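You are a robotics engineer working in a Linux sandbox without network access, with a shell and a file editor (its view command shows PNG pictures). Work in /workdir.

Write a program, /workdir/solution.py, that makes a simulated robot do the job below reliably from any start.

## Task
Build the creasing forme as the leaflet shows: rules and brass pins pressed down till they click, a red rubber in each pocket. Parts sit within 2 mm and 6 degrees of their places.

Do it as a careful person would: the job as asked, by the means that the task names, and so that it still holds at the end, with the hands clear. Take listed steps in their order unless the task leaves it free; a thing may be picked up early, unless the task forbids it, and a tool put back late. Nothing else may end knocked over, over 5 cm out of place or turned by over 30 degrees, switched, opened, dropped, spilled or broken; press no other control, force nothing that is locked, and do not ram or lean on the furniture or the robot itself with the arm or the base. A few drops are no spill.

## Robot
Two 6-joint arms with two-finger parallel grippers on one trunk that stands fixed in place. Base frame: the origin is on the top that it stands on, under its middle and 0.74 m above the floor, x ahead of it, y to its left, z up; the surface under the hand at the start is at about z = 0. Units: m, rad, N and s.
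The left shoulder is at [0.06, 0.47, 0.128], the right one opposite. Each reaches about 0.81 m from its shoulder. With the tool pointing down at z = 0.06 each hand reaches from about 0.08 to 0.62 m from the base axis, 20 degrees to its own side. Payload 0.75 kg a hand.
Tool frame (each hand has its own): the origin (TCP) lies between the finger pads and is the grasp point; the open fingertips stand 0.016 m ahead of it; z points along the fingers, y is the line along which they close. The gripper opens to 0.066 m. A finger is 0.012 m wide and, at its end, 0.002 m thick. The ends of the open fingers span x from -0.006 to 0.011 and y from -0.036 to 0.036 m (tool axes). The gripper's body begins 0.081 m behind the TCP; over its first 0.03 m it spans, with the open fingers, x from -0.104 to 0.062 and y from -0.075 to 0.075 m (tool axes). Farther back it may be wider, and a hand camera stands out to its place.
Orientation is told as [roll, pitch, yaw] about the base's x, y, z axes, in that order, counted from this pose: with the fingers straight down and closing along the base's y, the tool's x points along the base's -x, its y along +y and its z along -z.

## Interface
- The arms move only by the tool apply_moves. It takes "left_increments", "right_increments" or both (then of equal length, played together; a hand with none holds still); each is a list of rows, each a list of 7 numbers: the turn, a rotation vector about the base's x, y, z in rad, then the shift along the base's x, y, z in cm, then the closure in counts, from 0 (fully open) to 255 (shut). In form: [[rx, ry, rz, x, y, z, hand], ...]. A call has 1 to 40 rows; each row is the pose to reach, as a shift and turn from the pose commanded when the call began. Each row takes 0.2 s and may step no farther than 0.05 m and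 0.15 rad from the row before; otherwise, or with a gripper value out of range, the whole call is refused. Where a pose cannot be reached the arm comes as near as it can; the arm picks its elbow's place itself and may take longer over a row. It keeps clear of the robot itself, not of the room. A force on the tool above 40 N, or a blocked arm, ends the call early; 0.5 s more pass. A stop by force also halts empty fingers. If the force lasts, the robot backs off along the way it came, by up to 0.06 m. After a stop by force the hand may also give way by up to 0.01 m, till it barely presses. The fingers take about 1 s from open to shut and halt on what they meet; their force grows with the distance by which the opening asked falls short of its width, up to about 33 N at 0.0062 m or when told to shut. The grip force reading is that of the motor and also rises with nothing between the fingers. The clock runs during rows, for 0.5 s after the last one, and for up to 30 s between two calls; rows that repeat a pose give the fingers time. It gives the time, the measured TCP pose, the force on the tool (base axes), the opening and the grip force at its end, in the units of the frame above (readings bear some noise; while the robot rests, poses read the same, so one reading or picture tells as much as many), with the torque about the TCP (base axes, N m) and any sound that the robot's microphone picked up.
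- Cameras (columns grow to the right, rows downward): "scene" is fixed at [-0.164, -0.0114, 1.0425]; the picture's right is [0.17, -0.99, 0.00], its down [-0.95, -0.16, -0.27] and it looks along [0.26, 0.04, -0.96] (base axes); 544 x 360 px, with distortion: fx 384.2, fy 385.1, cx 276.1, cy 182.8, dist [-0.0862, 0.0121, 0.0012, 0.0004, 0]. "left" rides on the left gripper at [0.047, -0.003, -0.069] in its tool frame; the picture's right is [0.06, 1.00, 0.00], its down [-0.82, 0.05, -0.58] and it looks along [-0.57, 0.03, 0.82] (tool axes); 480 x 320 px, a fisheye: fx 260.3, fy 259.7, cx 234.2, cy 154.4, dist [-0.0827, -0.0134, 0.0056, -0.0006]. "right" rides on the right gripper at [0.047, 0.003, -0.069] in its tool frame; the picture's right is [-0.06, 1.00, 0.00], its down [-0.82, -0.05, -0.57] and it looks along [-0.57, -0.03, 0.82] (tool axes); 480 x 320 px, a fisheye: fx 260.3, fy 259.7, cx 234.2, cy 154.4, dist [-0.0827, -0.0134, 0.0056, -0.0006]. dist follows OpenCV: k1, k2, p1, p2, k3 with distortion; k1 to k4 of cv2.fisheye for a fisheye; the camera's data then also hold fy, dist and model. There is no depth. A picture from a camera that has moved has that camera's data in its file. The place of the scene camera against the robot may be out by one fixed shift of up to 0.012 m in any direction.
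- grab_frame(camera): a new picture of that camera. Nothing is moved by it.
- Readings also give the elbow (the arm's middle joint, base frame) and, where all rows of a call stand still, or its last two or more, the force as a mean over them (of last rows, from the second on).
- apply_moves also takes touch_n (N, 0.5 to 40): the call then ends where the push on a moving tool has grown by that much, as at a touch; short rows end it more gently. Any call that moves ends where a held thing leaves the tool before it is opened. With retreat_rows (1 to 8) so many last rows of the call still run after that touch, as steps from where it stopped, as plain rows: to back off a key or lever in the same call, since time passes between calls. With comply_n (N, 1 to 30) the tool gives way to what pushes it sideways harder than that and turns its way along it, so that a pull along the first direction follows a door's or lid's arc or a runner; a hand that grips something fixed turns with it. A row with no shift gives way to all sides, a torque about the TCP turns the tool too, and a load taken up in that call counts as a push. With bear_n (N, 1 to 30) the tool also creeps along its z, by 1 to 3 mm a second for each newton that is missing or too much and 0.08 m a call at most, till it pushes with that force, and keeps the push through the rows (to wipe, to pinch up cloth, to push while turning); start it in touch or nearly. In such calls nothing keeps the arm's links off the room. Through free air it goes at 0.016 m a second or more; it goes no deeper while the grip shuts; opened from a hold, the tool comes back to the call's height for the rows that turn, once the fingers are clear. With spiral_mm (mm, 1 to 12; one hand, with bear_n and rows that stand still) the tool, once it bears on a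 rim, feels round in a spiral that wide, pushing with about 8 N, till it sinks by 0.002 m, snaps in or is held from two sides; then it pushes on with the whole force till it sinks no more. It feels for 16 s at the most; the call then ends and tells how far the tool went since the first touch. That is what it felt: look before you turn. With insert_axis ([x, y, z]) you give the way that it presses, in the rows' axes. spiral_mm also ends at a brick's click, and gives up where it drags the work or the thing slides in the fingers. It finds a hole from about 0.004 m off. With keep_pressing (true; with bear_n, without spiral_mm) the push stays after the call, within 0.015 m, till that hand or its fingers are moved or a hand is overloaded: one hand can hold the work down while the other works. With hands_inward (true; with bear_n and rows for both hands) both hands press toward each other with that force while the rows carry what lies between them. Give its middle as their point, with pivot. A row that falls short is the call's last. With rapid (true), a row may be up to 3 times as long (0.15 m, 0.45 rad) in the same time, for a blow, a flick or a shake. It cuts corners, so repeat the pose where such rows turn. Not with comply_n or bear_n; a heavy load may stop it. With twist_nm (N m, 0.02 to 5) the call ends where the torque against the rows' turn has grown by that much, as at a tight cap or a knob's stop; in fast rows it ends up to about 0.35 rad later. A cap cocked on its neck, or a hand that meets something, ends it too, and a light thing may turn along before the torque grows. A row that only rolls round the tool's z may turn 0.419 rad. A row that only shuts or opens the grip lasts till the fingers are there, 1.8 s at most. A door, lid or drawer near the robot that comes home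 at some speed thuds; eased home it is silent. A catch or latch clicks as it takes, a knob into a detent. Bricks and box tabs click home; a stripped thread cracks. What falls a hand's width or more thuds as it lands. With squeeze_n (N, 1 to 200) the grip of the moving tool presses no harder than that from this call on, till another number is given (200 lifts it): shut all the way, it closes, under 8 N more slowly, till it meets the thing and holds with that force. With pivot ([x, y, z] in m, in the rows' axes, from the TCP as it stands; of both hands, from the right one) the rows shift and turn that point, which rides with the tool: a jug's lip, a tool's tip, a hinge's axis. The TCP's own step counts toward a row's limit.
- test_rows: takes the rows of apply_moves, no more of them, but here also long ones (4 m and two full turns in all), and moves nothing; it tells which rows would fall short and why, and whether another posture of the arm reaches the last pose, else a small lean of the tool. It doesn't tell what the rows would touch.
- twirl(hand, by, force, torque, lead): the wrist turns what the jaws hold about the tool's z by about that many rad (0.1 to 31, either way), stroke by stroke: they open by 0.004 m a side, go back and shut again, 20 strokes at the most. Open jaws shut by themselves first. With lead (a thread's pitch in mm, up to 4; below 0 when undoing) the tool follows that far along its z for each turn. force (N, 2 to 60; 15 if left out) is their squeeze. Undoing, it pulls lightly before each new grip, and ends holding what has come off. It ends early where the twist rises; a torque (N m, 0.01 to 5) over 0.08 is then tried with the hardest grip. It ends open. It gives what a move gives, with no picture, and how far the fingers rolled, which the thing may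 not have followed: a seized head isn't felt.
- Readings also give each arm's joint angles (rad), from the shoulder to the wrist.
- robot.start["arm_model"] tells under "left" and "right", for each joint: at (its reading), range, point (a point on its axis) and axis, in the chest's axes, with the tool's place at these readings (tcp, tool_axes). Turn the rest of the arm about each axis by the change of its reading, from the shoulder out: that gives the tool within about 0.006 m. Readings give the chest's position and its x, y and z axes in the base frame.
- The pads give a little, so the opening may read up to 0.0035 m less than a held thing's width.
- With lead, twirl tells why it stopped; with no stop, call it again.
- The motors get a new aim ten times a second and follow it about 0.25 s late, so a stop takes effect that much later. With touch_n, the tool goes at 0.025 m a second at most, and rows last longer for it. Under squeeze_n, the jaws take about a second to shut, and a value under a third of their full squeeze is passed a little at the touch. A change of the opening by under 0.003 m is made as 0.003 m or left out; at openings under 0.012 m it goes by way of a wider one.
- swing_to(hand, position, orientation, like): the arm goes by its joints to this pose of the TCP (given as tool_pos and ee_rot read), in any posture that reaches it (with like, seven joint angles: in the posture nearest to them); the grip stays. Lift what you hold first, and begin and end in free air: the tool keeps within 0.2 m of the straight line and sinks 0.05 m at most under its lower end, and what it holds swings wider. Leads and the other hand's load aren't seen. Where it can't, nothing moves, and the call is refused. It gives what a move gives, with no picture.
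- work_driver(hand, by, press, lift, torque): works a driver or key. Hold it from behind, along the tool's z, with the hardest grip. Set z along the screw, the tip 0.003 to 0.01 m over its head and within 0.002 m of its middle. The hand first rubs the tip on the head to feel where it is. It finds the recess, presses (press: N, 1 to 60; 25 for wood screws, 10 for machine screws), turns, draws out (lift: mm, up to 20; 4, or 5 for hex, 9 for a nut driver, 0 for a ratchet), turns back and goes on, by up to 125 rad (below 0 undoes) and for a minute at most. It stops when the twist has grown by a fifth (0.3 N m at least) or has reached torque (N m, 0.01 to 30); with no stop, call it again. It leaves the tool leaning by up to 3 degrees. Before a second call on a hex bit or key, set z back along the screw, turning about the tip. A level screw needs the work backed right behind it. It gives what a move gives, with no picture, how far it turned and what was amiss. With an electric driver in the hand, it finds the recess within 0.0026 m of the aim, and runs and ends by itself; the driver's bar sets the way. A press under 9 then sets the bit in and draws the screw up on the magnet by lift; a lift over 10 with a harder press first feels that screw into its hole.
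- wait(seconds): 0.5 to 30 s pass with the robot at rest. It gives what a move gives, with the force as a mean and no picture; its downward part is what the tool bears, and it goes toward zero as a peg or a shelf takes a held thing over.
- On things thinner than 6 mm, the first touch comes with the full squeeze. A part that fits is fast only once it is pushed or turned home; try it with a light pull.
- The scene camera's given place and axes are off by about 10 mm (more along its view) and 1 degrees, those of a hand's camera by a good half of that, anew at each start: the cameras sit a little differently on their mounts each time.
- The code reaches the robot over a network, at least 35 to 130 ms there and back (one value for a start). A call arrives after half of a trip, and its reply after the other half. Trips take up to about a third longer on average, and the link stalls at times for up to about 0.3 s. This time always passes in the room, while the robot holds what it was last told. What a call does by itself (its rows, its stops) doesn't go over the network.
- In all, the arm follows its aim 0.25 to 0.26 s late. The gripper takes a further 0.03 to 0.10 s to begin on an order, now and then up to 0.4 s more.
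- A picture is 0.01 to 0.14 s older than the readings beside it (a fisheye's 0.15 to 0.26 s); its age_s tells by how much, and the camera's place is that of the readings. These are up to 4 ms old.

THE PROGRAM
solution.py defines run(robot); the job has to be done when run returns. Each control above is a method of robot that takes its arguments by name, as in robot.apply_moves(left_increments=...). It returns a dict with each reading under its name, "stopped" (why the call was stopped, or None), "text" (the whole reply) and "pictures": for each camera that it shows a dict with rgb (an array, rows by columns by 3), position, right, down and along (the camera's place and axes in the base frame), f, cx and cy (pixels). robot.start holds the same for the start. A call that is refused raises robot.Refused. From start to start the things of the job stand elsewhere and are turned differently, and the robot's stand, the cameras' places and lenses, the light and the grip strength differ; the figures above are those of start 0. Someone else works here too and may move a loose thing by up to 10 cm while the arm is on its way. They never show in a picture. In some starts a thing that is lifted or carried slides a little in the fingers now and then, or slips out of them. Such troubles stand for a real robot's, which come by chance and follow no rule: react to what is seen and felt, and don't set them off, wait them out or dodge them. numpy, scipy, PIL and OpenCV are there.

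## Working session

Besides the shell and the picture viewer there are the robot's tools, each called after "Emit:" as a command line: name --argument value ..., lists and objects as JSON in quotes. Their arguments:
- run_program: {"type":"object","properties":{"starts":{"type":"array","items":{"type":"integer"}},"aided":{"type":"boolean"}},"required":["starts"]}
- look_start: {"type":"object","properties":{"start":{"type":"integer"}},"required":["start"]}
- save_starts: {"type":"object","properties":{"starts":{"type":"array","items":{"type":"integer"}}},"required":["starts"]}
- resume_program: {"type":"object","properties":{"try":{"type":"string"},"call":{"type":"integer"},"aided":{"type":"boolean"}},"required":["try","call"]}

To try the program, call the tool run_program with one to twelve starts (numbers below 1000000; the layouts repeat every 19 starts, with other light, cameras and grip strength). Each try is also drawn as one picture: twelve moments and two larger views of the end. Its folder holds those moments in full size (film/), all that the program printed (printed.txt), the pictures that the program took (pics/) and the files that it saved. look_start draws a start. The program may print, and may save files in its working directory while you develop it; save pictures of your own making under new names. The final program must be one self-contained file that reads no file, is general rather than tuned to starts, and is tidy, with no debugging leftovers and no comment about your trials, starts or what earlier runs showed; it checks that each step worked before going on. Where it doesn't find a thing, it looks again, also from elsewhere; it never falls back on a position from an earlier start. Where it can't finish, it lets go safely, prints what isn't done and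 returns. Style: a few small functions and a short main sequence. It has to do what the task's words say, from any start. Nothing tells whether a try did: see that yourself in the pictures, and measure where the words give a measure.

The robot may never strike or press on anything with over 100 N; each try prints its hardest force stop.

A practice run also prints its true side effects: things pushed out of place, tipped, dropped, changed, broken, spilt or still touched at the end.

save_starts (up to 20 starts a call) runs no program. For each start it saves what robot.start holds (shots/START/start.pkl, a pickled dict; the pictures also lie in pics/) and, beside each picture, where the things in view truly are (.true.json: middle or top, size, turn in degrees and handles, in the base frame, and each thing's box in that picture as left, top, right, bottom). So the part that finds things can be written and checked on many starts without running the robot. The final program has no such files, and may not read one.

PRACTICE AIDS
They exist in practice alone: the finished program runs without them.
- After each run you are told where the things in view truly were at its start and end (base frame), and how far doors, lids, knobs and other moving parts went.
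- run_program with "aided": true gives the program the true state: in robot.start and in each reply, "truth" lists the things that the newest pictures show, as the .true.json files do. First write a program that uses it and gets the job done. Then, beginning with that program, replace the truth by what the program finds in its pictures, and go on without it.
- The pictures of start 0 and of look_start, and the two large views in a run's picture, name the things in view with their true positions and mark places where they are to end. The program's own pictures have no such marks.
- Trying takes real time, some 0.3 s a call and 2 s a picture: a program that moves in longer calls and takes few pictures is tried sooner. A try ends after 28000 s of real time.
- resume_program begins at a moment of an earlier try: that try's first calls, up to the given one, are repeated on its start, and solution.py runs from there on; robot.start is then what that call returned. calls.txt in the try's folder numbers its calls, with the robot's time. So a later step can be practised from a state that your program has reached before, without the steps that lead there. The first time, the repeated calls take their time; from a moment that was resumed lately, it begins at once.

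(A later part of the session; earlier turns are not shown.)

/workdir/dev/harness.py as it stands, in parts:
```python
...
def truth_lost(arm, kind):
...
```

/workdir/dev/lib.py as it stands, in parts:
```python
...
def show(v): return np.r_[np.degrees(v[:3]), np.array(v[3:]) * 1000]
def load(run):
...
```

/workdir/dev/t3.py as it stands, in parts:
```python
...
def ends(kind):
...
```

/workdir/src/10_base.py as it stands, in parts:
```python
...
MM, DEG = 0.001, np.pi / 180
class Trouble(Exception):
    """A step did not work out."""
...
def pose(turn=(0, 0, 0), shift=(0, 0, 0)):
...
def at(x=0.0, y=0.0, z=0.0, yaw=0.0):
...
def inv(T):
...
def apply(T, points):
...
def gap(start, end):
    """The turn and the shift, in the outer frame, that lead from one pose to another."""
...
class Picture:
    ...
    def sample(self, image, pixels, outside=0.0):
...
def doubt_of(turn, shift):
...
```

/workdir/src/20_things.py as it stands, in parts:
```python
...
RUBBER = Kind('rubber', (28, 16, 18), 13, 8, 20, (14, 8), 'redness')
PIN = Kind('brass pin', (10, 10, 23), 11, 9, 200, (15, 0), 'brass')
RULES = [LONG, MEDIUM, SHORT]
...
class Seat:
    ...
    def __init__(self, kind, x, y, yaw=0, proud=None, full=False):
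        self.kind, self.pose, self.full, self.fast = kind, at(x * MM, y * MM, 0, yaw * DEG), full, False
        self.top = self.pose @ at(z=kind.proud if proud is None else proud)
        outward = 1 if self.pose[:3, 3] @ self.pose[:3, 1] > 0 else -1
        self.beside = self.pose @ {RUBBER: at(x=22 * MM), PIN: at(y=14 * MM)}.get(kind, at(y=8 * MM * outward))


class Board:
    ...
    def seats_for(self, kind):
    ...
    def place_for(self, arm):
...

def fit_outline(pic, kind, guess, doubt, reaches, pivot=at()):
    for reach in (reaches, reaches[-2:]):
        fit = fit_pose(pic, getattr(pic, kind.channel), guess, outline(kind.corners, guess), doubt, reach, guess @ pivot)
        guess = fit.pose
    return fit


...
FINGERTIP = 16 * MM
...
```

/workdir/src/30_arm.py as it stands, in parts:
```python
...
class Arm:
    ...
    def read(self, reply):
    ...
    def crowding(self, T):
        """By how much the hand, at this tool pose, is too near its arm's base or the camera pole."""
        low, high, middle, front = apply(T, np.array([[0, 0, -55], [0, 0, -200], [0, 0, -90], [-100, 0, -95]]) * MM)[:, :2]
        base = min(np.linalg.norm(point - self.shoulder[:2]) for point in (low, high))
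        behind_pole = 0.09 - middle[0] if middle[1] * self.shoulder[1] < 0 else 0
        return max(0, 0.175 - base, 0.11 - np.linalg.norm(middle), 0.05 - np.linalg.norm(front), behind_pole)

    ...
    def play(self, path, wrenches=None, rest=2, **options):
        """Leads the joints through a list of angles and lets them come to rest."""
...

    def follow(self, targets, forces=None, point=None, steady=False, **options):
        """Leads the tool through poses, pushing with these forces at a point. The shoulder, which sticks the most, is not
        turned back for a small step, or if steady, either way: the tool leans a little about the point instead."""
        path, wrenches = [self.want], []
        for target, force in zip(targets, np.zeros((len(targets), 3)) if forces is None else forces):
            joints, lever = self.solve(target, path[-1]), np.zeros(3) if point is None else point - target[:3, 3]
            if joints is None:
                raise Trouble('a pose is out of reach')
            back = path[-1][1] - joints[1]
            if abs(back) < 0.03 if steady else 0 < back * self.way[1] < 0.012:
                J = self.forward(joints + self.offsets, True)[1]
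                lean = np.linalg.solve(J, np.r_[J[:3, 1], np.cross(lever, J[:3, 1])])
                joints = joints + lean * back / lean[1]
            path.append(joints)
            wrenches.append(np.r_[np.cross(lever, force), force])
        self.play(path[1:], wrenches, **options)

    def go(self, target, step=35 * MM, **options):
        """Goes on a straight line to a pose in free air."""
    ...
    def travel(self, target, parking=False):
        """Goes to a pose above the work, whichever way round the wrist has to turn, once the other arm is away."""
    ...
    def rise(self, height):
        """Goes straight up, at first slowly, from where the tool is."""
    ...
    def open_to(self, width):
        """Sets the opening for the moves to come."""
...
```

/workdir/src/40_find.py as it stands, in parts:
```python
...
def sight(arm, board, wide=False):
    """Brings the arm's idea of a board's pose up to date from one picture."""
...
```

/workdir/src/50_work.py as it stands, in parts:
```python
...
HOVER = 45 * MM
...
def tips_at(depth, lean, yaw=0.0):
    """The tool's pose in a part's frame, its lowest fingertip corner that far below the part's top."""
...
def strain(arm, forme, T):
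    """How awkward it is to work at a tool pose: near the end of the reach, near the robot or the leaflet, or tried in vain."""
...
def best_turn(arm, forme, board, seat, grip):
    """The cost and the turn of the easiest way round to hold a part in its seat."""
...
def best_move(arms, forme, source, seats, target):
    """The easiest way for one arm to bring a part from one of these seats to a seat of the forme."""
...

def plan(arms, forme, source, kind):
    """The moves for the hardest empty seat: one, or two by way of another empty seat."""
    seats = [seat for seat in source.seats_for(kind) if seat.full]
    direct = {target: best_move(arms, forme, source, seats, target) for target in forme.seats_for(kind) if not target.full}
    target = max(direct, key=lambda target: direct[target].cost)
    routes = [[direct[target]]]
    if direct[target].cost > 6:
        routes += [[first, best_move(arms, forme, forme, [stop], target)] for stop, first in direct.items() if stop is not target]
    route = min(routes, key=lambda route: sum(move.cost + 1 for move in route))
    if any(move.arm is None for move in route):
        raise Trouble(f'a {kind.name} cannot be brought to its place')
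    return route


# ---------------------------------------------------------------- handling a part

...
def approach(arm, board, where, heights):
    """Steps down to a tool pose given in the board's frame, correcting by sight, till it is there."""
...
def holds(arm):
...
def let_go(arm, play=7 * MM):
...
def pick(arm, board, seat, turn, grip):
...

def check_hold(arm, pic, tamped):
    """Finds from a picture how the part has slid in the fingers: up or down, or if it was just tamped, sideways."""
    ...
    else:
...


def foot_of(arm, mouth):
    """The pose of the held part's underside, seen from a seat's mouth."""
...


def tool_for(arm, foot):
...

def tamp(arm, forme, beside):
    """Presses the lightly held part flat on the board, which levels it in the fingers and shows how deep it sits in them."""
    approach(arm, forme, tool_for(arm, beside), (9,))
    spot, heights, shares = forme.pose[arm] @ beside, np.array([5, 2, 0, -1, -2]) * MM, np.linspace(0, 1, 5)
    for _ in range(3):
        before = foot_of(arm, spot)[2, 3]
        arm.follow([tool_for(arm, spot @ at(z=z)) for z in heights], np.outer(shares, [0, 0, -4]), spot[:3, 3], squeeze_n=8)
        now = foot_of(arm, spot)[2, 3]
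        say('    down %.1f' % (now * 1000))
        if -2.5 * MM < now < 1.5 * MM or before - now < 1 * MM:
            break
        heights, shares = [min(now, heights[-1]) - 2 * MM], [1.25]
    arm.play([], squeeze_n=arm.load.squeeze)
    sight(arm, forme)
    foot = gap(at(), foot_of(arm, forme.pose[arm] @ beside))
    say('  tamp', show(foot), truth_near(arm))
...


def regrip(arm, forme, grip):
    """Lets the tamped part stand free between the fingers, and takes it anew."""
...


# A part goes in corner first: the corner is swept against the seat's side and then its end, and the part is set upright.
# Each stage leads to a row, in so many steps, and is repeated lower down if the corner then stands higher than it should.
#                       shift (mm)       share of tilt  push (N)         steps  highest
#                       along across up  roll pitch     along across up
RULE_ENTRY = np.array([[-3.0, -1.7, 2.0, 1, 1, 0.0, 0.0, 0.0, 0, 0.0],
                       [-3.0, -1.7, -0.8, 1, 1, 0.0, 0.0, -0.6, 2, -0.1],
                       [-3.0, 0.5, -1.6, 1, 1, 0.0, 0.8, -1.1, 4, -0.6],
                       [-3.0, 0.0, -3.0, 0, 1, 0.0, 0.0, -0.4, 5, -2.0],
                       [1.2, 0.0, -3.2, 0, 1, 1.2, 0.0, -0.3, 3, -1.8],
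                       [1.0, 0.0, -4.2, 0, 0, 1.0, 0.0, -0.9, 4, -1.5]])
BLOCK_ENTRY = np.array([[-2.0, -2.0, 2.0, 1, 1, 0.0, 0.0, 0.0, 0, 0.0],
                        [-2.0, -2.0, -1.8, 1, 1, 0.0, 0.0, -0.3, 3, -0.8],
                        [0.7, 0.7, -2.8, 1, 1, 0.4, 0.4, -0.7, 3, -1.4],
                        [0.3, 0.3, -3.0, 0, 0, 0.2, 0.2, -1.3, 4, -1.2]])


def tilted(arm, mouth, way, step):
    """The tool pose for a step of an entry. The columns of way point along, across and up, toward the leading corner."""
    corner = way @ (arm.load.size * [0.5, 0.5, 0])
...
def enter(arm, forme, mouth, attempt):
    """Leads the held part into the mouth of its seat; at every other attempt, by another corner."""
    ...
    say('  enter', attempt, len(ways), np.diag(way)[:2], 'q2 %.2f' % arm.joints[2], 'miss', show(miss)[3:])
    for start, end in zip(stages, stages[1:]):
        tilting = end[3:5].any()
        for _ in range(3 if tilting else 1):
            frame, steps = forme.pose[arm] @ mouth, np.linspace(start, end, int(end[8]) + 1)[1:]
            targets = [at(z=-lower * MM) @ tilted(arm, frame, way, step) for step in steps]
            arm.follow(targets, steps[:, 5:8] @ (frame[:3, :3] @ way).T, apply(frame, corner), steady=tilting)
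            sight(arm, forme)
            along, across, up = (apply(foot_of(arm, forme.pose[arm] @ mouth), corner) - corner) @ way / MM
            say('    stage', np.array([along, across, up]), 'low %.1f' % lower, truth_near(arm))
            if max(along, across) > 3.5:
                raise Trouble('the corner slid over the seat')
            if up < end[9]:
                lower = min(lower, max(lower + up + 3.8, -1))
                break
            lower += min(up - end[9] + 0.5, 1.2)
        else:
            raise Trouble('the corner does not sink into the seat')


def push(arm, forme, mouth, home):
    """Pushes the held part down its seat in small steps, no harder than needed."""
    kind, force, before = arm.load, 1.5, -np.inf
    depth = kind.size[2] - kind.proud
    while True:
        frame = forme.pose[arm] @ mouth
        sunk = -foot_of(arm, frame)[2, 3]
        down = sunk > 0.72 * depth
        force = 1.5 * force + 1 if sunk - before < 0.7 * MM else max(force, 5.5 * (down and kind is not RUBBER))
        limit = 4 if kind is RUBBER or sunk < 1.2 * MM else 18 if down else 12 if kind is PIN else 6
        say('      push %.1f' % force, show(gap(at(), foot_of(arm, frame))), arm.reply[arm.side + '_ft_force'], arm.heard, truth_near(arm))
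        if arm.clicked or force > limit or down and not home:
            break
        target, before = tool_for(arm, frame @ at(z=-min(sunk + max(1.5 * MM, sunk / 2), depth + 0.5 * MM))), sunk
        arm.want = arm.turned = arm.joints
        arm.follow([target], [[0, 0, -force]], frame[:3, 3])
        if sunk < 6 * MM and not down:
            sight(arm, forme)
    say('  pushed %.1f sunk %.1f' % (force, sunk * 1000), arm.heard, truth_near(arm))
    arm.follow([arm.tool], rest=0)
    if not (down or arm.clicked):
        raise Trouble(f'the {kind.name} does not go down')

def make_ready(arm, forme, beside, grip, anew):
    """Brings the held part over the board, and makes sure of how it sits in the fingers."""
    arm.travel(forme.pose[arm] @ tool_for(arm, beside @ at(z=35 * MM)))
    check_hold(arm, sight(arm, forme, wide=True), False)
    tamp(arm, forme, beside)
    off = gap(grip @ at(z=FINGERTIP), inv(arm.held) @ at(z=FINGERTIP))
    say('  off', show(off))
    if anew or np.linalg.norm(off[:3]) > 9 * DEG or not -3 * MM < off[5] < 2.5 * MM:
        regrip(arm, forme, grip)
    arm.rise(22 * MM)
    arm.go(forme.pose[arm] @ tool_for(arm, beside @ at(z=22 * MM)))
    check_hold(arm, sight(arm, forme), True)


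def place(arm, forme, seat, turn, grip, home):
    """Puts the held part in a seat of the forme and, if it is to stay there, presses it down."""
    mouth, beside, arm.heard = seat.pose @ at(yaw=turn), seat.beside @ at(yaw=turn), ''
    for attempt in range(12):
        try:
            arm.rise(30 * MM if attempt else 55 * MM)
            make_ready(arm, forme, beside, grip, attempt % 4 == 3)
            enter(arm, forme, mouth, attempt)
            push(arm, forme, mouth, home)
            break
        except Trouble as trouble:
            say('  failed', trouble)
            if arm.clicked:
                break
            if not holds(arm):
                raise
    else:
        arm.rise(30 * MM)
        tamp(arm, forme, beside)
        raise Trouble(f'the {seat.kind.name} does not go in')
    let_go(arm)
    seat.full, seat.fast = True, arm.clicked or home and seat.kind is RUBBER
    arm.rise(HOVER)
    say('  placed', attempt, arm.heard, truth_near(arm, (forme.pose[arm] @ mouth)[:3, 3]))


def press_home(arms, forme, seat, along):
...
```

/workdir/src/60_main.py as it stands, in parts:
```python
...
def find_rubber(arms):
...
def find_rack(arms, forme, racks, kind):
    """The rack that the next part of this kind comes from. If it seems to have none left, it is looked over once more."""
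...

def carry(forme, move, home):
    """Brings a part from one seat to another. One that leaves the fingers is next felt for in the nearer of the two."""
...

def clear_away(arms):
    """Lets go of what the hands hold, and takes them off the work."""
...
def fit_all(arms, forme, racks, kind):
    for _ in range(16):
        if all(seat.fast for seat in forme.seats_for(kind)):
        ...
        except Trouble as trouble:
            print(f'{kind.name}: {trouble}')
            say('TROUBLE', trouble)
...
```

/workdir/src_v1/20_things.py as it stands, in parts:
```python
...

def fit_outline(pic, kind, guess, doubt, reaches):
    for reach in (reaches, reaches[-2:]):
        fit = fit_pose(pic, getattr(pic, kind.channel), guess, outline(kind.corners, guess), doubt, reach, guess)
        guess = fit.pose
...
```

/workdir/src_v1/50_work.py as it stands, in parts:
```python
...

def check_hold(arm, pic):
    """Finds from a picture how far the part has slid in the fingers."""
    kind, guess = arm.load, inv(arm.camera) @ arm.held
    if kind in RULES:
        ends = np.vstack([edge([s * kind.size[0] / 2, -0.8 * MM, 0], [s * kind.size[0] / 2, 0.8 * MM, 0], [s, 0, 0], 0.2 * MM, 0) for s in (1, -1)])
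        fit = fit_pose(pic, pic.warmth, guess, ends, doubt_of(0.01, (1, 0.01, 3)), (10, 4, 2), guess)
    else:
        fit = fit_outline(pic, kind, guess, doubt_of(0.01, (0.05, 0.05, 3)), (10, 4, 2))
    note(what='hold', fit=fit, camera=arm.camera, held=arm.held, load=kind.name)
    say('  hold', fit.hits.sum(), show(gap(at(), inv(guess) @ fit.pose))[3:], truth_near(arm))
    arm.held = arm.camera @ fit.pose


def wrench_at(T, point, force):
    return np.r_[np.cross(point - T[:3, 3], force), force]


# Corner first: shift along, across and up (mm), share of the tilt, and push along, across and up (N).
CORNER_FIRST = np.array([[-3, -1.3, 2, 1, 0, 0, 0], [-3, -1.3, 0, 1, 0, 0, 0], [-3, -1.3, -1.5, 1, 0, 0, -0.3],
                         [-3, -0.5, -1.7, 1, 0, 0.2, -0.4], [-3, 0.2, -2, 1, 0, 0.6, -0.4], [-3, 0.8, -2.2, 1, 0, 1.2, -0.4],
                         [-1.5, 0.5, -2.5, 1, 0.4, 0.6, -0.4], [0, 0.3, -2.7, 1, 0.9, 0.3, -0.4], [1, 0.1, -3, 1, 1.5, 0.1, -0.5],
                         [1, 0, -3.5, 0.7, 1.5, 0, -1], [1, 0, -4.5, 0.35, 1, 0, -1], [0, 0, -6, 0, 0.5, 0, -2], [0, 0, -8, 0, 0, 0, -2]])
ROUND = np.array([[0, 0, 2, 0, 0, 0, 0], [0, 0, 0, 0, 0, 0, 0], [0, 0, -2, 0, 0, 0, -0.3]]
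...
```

```bash
cd /workdir && python3 - <<'E'
def sub(f, a, b):
    s=open(f).read(); assert s.count(a)==1,(f,a,s.count(a)); open(f,'w').write(s.replace(a,b))
def between(f, a, b, new):
    s=open(f).read(); i=s.index(a); j=s.index(b,i) if b else len(s); open(f,'w').write(s[:i]+new+s[j:])
W='src/50_work.py'
between(W,'def plan(','# ---------------------------------------------------------------- handling','''def plan(arms, forme, source, kind):
    """The hardest empty seat, and the first move toward it: straight there, or into another empty seat on the way."""
    seats = [seat for seat in source.seats_for(kind) if seat.full]
    direct = {target: best_move(arms, forme, source, seats, target) for target in forme.seats_for(kind) if not target.full}
    goal = max(direct, key=lambda target: direct[target].cost)
    routes = [[direct[goal]]]
    if direct[goal].cost > 5:
        routes += [[first, best_move(arms, forme, forme, [stop], goal)] for stop, first in direct.items() if stop is not goal]
    return goal, min(routes, key=lambda route: sum(move.cost + 1 for move in route))[0]


''')
between(W,'def check_hold(','def foot_of','''def check_hold(arm, pic):
    """Finds from a picture how far the part has slid sideways in the fingers. A rule shows it where its grey top ends."""
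    kind, guess = arm.load, inv(arm.camera) @ arm.held
    if kind in RULES:
        _, green, blue = np.moveaxis(cv2.GaussianBlur(np.float32(pic.rgb), (0, 0), 0.6) + 10, -1, 0)
        slides = np.arange(-10, 10, 0.1) * MM
        probes = np.array([[end * (kind.size[0] / 2 + beyond * MM), y * MM, 0]
                           for end in (1, -1) for beyond in (0.6, -0.6) for y in (-0.5, 0, 0.5)])
        pixels = pic.pixels(apply(guess, probes + np.outer(slides, [1, 0, 0])[:, None]))
        tint = pic.sample((green - blue) / (green + blue), pixels, np.nan).reshape(-1, 2, 2, 3).mean(3)
        step = np.nansum(tint[..., 0] - tint[..., 1], 1) * np.exp(-0.5 * (slides / (8 * MM)) ** 2)
        slid = at(x=slides[step.argmax()] * (step.max() > 0.025))
        say('  hold', round(step.max(), 3), round(slid[0, 3] * 1000, 1), truth_near(arm))
    else:
        spread = np.maximum((1 - abs(arm.held[1, :3])) * (2, 2, 0), 0.02)
        slid = inv(guess) @ fit_outline(pic, kind, guess, doubt_of(0.01, spread), (10, 5, 3, 2)).pose
        say('  hold', show(gap(at(), slid))[3:], truth_near(arm))
    note(what='hold', fit=dict(pose=guess @ slid, hits=np.ones(1)), camera=arm.camera, held=arm.held, load=kind.name)
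    arm.held = arm.held @ slid


''')
between(W,'def tamp(','def regrip','''def tamp(arm, forme, beside):
    """Presses the lightly held part flat on the board, which levels it in the fingers and shows how deep it sits in them."""
    approach(arm, forme, tool_for(arm, beside), (9,))
    spot = forme.pose[arm] @ beside
    targets = [tool_for(arm, spot @ at(z=height * MM)) for height in (5, 2, 0, -1, -1.5)]
    arm.follow(targets, np.linspace([0, 0, 0], [0, 0, -4], 5), spot[:3, 3], squeeze_n=20)
    arm.play([], squeeze_n=arm.load.squeeze)
    sight(arm, forme)
    foot = gap(at(), foot_of(arm, forme.pose[arm] @ beside))
    say('  tamp', show(foot), truth_near(arm))
    height, swing = arm.load.size[2], abs(arm.held[1, :3])
    arm.held = arm.held @ at(z=-height) @ pose(-foot[:3] * swing, (0, 0, -foot[5])) @ at(z=height)


''')
between(W,'# A part goes in corner first','def tilted','''# A part goes in corner first: the corner is swept against the seat's side and then its end, and the part is set upright.
# Each stage leads to a row in so many steps. Its second half is repeated if the corner then stands too high or too deep.
#                       shift (mm)       share of tilt  push (N)         steps  highest
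#                       along across up  roll pitch     along across up
RULE_ENTRY = np.array([[-3.0, -1.7, 2.0, 1, 1, 0.0, 0.0, 0.0, 0, 0.0],
                       [-3.0, -1.7, -1.0, 1, 1, 0.0, 0.0, -0.7, 2, 0.3],
                       [-3.0, 0.5, -1.7, 1, 1, 0.0, 0.8, -1.1, 4, -0.6],
                       [-3.0, 0.0, -2.8, 0, 1, 0.0, 0.0, -0.4, 5, -1.8],
                       [1.5, 0.0, -3.2, 0, 1, 1.3, 0.0, -0.3, 3, -1.8],
                       [1.2, 0.0, -4.2, 0, 0, 1.0, 0.0, -0.9, 4, -1.5]])
BLOCK_ENTRY = np.array([[-2.0, -2.0, 2.0, 1, 1, 0.0, 0.0, 0.0, 0, 0.0],
                        [-2.0, -2.0, -1.8, 1, 1, 0.0, 0.0, -0.3, 3, -0.7],
                        [0.7, 0.7, -2.8, 1, 1, 0.4, 0.4, -0.7, 3, -1.4],
                        [0.3, 0.3, -3.2, 0, 0, 0.2, 0.2, -1.5, 4, -1.2]])
DEEPEST = -4.8


''')
between(W,"    for start, end in zip(stages, stages[1:]):","def make_ready",'''    for start, end in zip(stages, stages[1:]):
        steps, rolled, upright = np.linspace(start, end, int(end[8]) + 1)[1:], end[3] == 1, not end[4]
        for steps in (steps, steps[len(steps) // 2:]):
            frame = forme.pose[arm] @ mouth
            targets = [at(z=-lower * MM) @ tilted(arm, frame, way, step) for step in steps]
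            arm.follow(targets, steps[:, 5:8] @ (frame[:3, :3] @ way).T, apply(frame, corner),
                       dead=(0.03 * rolled, 0.012 if upright else 0.03))
            sight(arm, forme)
            along, across, up = (apply(foot_of(arm, forme.pose[arm] @ mouth), corner) - corner) @ way / MM
            say('    stage', np.array([along, across, up]), 'low %.1f' % lower, truth_near(arm))
            if max(along, across) > 3.5:
                raise Trouble('the corner slid over the seat')
            if DEEPEST < up < end[9] or upright:
                break
            lower = np.clip(lower + up - np.clip(up, DEEPEST + 1, end[9] - 0.7), -2.5, 2.5)
        if up > end[9] and not rolled:
            raise Trouble('the corner does not sink into the seat')


def press(arm, forme, where, point, limits):
    """Presses down toward a tool pose in small steps, no harder than needed or than the limits for the way and its end,
    till something clicks. Gives the height that was left. The pose and the point pressed are in the forme's frame."""
    force, least = 1.5, np.inf
    while True:
        target = forme.pose[arm] @ where
        high = gap(target, arm.tool)[5]
        stuck, least = least - high < 0.7 * MM, min(least, high)
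        down = int(least < 3.5 * MM)
        force = 1.5 * force + 1 if stuck else max(force, down * min(5.5, limits[1]))
        say('      push %.1f high %.1f' % (force, high * 1000), arm.reply[arm.side + '_ft_force'], arm.heard, truth_near(arm))
        if arm.clicked or force > limits[down] or high < -4 * MM:
            break
        arm.want = arm.turned = arm.joints
        arm.follow([at(z=max(high - 2.5 * MM, -0.5 * MM)) @ target], [[0, 0, -force]], apply(forme.pose[arm], point))
        if high > 7 * MM:
            sight(arm, forme)
    say('  pushed %.1f left %.1f' % (force, least * 1000), arm.heard, truth_near(arm))
    arm.follow([arm.tool], rest=0)
    return least


''')
between(W,'def make_ready',None,'''def make_ready(arm, forme, beside, grip, anew):
    """Brings the held part over the board, and makes sure of how it sits in the fingers."""
    arm.travel(forme.pose[arm] @ tool_for(arm, beside @ at(z=35 * MM)))
    sight(arm, forme, wide=True)
    if not holds(arm):
        raise Trouble(f'the {arm.load.name} is no longer held')
    tamp(arm, forme, beside)
    off = gap(grip @ at(z=FINGERTIP), inv(arm.held) @ at(z=FINGERTIP))
    say('  off', show(off))
    if anew or np.linalg.norm(off[:3]) > 9 * DEG or not -3.5 * MM < off[5] < 2.5 * MM:
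        regrip(arm, forme, grip)
    arm.rise(22 * MM)
    arm.go(forme.pose[arm] @ tool_for(arm, beside @ at(z=22 * MM)))
    check_hold(arm, sight(arm, forme))


def insert(arm, forme, mouth, attempt, to_stay):
    """Leads the held part into a seat and pushes it down; a rule or pin that binds on the way will slide on once let go."""
    enter(arm, forme, mouth, attempt)
    depth = arm.load.size[2] - arm.load.proud
    limits, enough = ((4, 4), 1.4 * MM) if arm.load is RUBBER else ((6, 18 * to_stay), depth - 2.5 * MM)
    if press(arm, forme, tool_for(arm, mouth @ at(z=-depth)), mouth[:3, 3], limits) > enough:
        raise Trouble(f'the {arm.load.name} does not go down')


def place(arm, forme, seat, turn, grip):
    """Tries a few times to put the held part in a seat of the forme; tells whether that worked."""
    arm.heard = ''
    for attempt in range(6):
        try:
            arm.rise(30 * MM if attempt else 55 * MM)
            make_ready(arm, forme, seat.beside @ at(yaw=turn), grip, attempt == 3)
            insert(arm, forme, seat.pose @ at(yaw=turn), attempt, seat.goal is seat)
        except Trouble as trouble:
            say('  failed', trouble)
            if not arm.clicked:
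                if holds(arm):
                    continue
                raise
        let_go(arm)
        seat.full, seat.fast = True, arm.clicked or seat.kind is RUBBER and seat.goal is seat
        arm.rise(HOVER)
        say('  placed', attempt, arm.heard, truth_near(arm, (forme.pose[arm] @ seat.pose)[:3, 3]))
        return True
    return False


def press_home(arms, forme, seat, along):
    """Presses a part down with the shut fingertips, so far along it from its middle; tells whether it stands in its seat."""
    top = seat.top @ at(x=along * seat.kind.size[0])
    options = [(lean / 10 + 2 * np.cos(turn * DEG) ** 2, arm, top @ tips_at(0, lean * DEG, turn * DEG) @ at(x=-5 * MM * (lean > 0)))
               for arm in arms for lean in (0, 12, 24, 35) for turn in range(0, 360, 30)]
    _, arm, where = min(options, key=lambda o: o[0] + strain(o[1], forme, forme.pose[o[1]] @ o[2]))
    arm.open_to(3 * MM)
    arm.travel(forme.pose[arm] @ at(z=35 * MM) @ where)
    arm.heard = ''
    sight(arm, forme, wide=True)
    approach(arm, forme, where, (13,))
    say('  home', along, arm.side)
    try:
        return abs(press(arm, forme, where, top[:3, 3], (10, 27))) < 3.5 * MM
    finally:
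        seat.fast = arm.clicked
        arm.rise(HOVER)
''')
A='src/30_arm.py'
sub(A,'point=None, steady=False, **options','point=None, dead=(0, 0.012), **options')
sub(A,'''turned back for a small step, or if steady, either way: the tool leans a little about the point instead."""''',
'''turned for a step within its dead band, onward and back: the tool leans a little about the point instead."""''')
sub(A,'if abs(back) < 0.03 if steady else 0 < back * self.way[1] < 0.012:','if -dead[0] < back * self.way[1] < dead[1] and self.way[1]:')
sub(A,'behind_pole = 0.09 - middle[0]','behind_pole = 0.112 - middle[0]')
T='src/20_things.py'
sub(T,'''        self.kind, self.pose, self.full, self.fast = kind, at(x * MM, y * MM, 0, yaw * DEG), full, False
''','''        self.kind, self.pose = kind, at(x * MM, y * MM, 0, yaw * DEG)
        self.full, self.fast, self.goal = full, False, self
''')
sub(T,'''def fit_outline(pic, kind, guess, doubt, reaches, pivot=at()):''','''def fit_outline(pic, kind, guess, doubt, reaches):''')
sub(T,'doubt, reach, guess @ pivot)','doubt, reach, guess)')
M='src/60_main.py'
between(M,'def carry(','def clear_away','''def fetch(move):
    """Picks the part of a move. If that fails, the pose is avoided from then on, and a loose source is looked for anew."""
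    try:
        pick(move.arm, move.source, move.seat, move.turn, move.grip)
    except Trouble:
        move.arm.failed_at.append(move.source.place_for(move.arm) @ move.seat.top @ at(yaw=move.turn) @ move.grip)
        if not move.source.fixed:
            move.source.pose.clear()
        raise


def deliver(forme, move, goal):
    """Puts the held part in the seat of its move or, failing that, in an easier one, from where it can be taken on."""
    arm, grip = move.arm, move.grip
    empty = [(*best_turn(arm, forme, forme, seat, grip), seat) for seat in forme.seats_for(goal.kind) if not seat.full]
    others = sorted((way for way in empty if way[0] < 5 and way[2] is not move.target), key=lambda way: way[0])
    for _, turn, seat in ([(0, move.target_turn, move.target)] + others[:1]) * 2:
        seat.goal = goal
        if place(arm, forme, seat, turn, grip):
            return
        say('  GAVE UP at', seat.pose[:2, 3] * 1000)
        arm.failed_at.append(forme.pose[arm] @ seat.top @ at(yaw=turn) @ grip)
    arm.rise(30 * MM)
    tamp(arm, forme, seat.beside @ at(yaw=turn))
    raise Trouble(f'the {goal.kind.name} does not go in')


def carry(forme, move, goal):
    """Brings a part one seat farther. One that leaves the fingers over a seat is next felt for in that seat."""
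    if move.arm is None:
        raise Trouble(f'no {goal.kind.name} can be brought to its place')
    say(move.seat.kind.name, [(move.arm.side, round(float(move.cost), 1), round(np.degrees(np.arccos(-move.grip[2, 2]))), move.target.pose[:2, 3] * 1000)], goal is move.target, move.arm.reply.get('clock'))
    fetch(move)
    try:
        deliver(forme, move, goal)
    except Trouble:
        say('LOST?', move.arm.opening, move.arm.heard, truth_lost(move.arm, move.seat.kind))
        for board in (forme, move.source):
            for seat in board.seats_for(goal.kind):
                seat.full |= np.linalg.norm(gap(board.pose[move.arm] @ seat.top, move.arm.tool)[3:5]) < 18 * MM
        raise


def make_fast(arms, forme, seat):
    """Presses on a rule or pin that has not clicked: on its middle, and if it stands well there, on its ends."""
    for along in {RUBBER: (), PIN: (0,)}.get(seat.kind, (0, 0.35, -0.35)):
        with suppress(Trouble):
            if not press_home(arms, forme, seat, along):
                break
        if seat.fast:
            break


def next_step(arms, forme, racks, kind):
    """Sees to a part that stands loose in the forme, or else brings the next one."""
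    seat = next((seat for seat in forme.seats_for(kind) if seat.full and not seat.fast), None)
    if seat is None:
        goal, move = plan(arms, forme, find_rubber(arms) if kind is RUBBER else find_rack(arms, forme, racks, kind), kind)
        return carry(forme, move, goal)
    goal = seat if seat.goal.full else seat.goal
    if goal is seat:
        make_fast(arms, forme, seat)
    if not seat.fast:
        carry(forme, best_move(arms, forme, forme, [seat], goal), goal)


''')
sub(M,'for _ in range(16):','for _ in range(18):')
E
dev/mk.sh && python3 - <<'E'
import sys; sys.path.insert(0,'/workdir/dev')
from lib import *
import pickle
K={k.name:k for k in RULES}
D=pickle.load(open('/workdir/dev/holds.pkl','rb'))
class A: pass
out=[]
def say(*a): out.append(a[1:3])
def note(**k): pass
def truth_near(a): return ''
import lib; lib.say=say; lib.note=note; lib.truth_near=truth_near
R=[]
for d in D:
    a=A(); a.load=K[d['kind']]; a.camera=np.eye(4); a.held=d['H']
    check_hold(a,Picture(d['pic'])); R.append([a.load.size[0]*1000,*out[-1],(inv(d['H'])@d['T'])[0,3]*1000,int(d['run'].split('start')[1].split('/')[0])])
R=np.array(R,float)
for L in (84,54,34):
    r=R[abs(R[:,0]-L)<1]; print(L,'step',np.percentile(r[:,1],[0,5,50])*100,'slide',np.percentile(r[:,2],[5,25,50,75,95]),'big',[(int(x[4]),float(x[2]),round(float(x[3]),1)) for x in r if abs(x[2]-x[3])>1.2])
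E
```

```text
84 step [4.3  5.1  7.85] slide [-1.04  0.1   0.4   0.8   1.79] big [(0, 1.6, -0.5), (13, 1.9, -0.1), (16, 2.4, -0.8), (16, 0.2, -1.8)]
54 step [ 7.2   9.05 13.75] slide [-1.2  -0.4  -0.    0.47  6.01] big [(14, 5.6, -0.0), (14, 8.2, -0.0), (14, 7.5, 0.0), (14, 6.8, -0.0), (14, 7.2, -0.0), (14, 6.0, 0.0), (14, 5.9, -0.0), (14, 5.5, -0.0), (14, 6.0, 0.0), (14, 6.1, -0.0)]
34 step [ 9.5   9.9  17.15] slide [-0.89 -0.1   0.2   1.    5.99] big [(16, 3.3, -2.5), (16, 5.9, 0.0), (16, 5.8, 0.1), (16, 5.7, -0.7), (16, 4.4, -0.9), (16, 5.9, -1.1), (16, 7.0, -0.2), (16, 6.2, -0.2), (16, 6.0, -0.6), (16, 6.8, 0.2), (3, -4.8, 0.0), (5, 1.5, 0.1)]
```

```bash
cd /workdir && sed -i 's/force = 1.5 \* force + 1 if stuck/force = 1.4 * force + 1 if stuck/; s/top\[:3, 3\], (10, 27))/top[:3, 3], (10, 30))/' src/50_work.py && sed -i "s/            print(f'{kind.name}: {trouble}')/            pass/" src/60_main.py && dev/mk.sh && cat > dev/names.py <<'E'
"""undefined-name check"""
import ast,sys,builtins
t=ast.parse(open(sys.argv[1]).read()); defined=set(dir(builtins))
for n in ast.walk(t):
    if isinstance(n,(ast.FunctionDef,ast.ClassDef)): defined.add(n.name)
    if isinstance(n,ast.arg): defined.add(n.arg)
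    if isinstance(n,ast.Name) and isinstance(n.ctx,ast.Store): defined.add(n.id)
    if isinstance(n,ast.alias): defined.add((n.asname or n.name).split('.')[0])
    if isinstance(n,ast.ExceptHandler) and n.name: defined.add(n.name)
used={n.id for n in ast.walk(t) if isinstance(n,ast.Name) and isinstance(n.ctx,ast.Load)}
print('undefined',used-defined); print('unused',{n for n in defined-used-set(dir(builtins))-{a.attr for a in ast.walk(t) if isinstance(a,ast.Attribute)}})
E
python3 dev/names.py solution.py
```

```text
undefined {'STATE'}
unused {'labels', 'truth_all', '_', '_tm', 'run', '__getattr__'}
```

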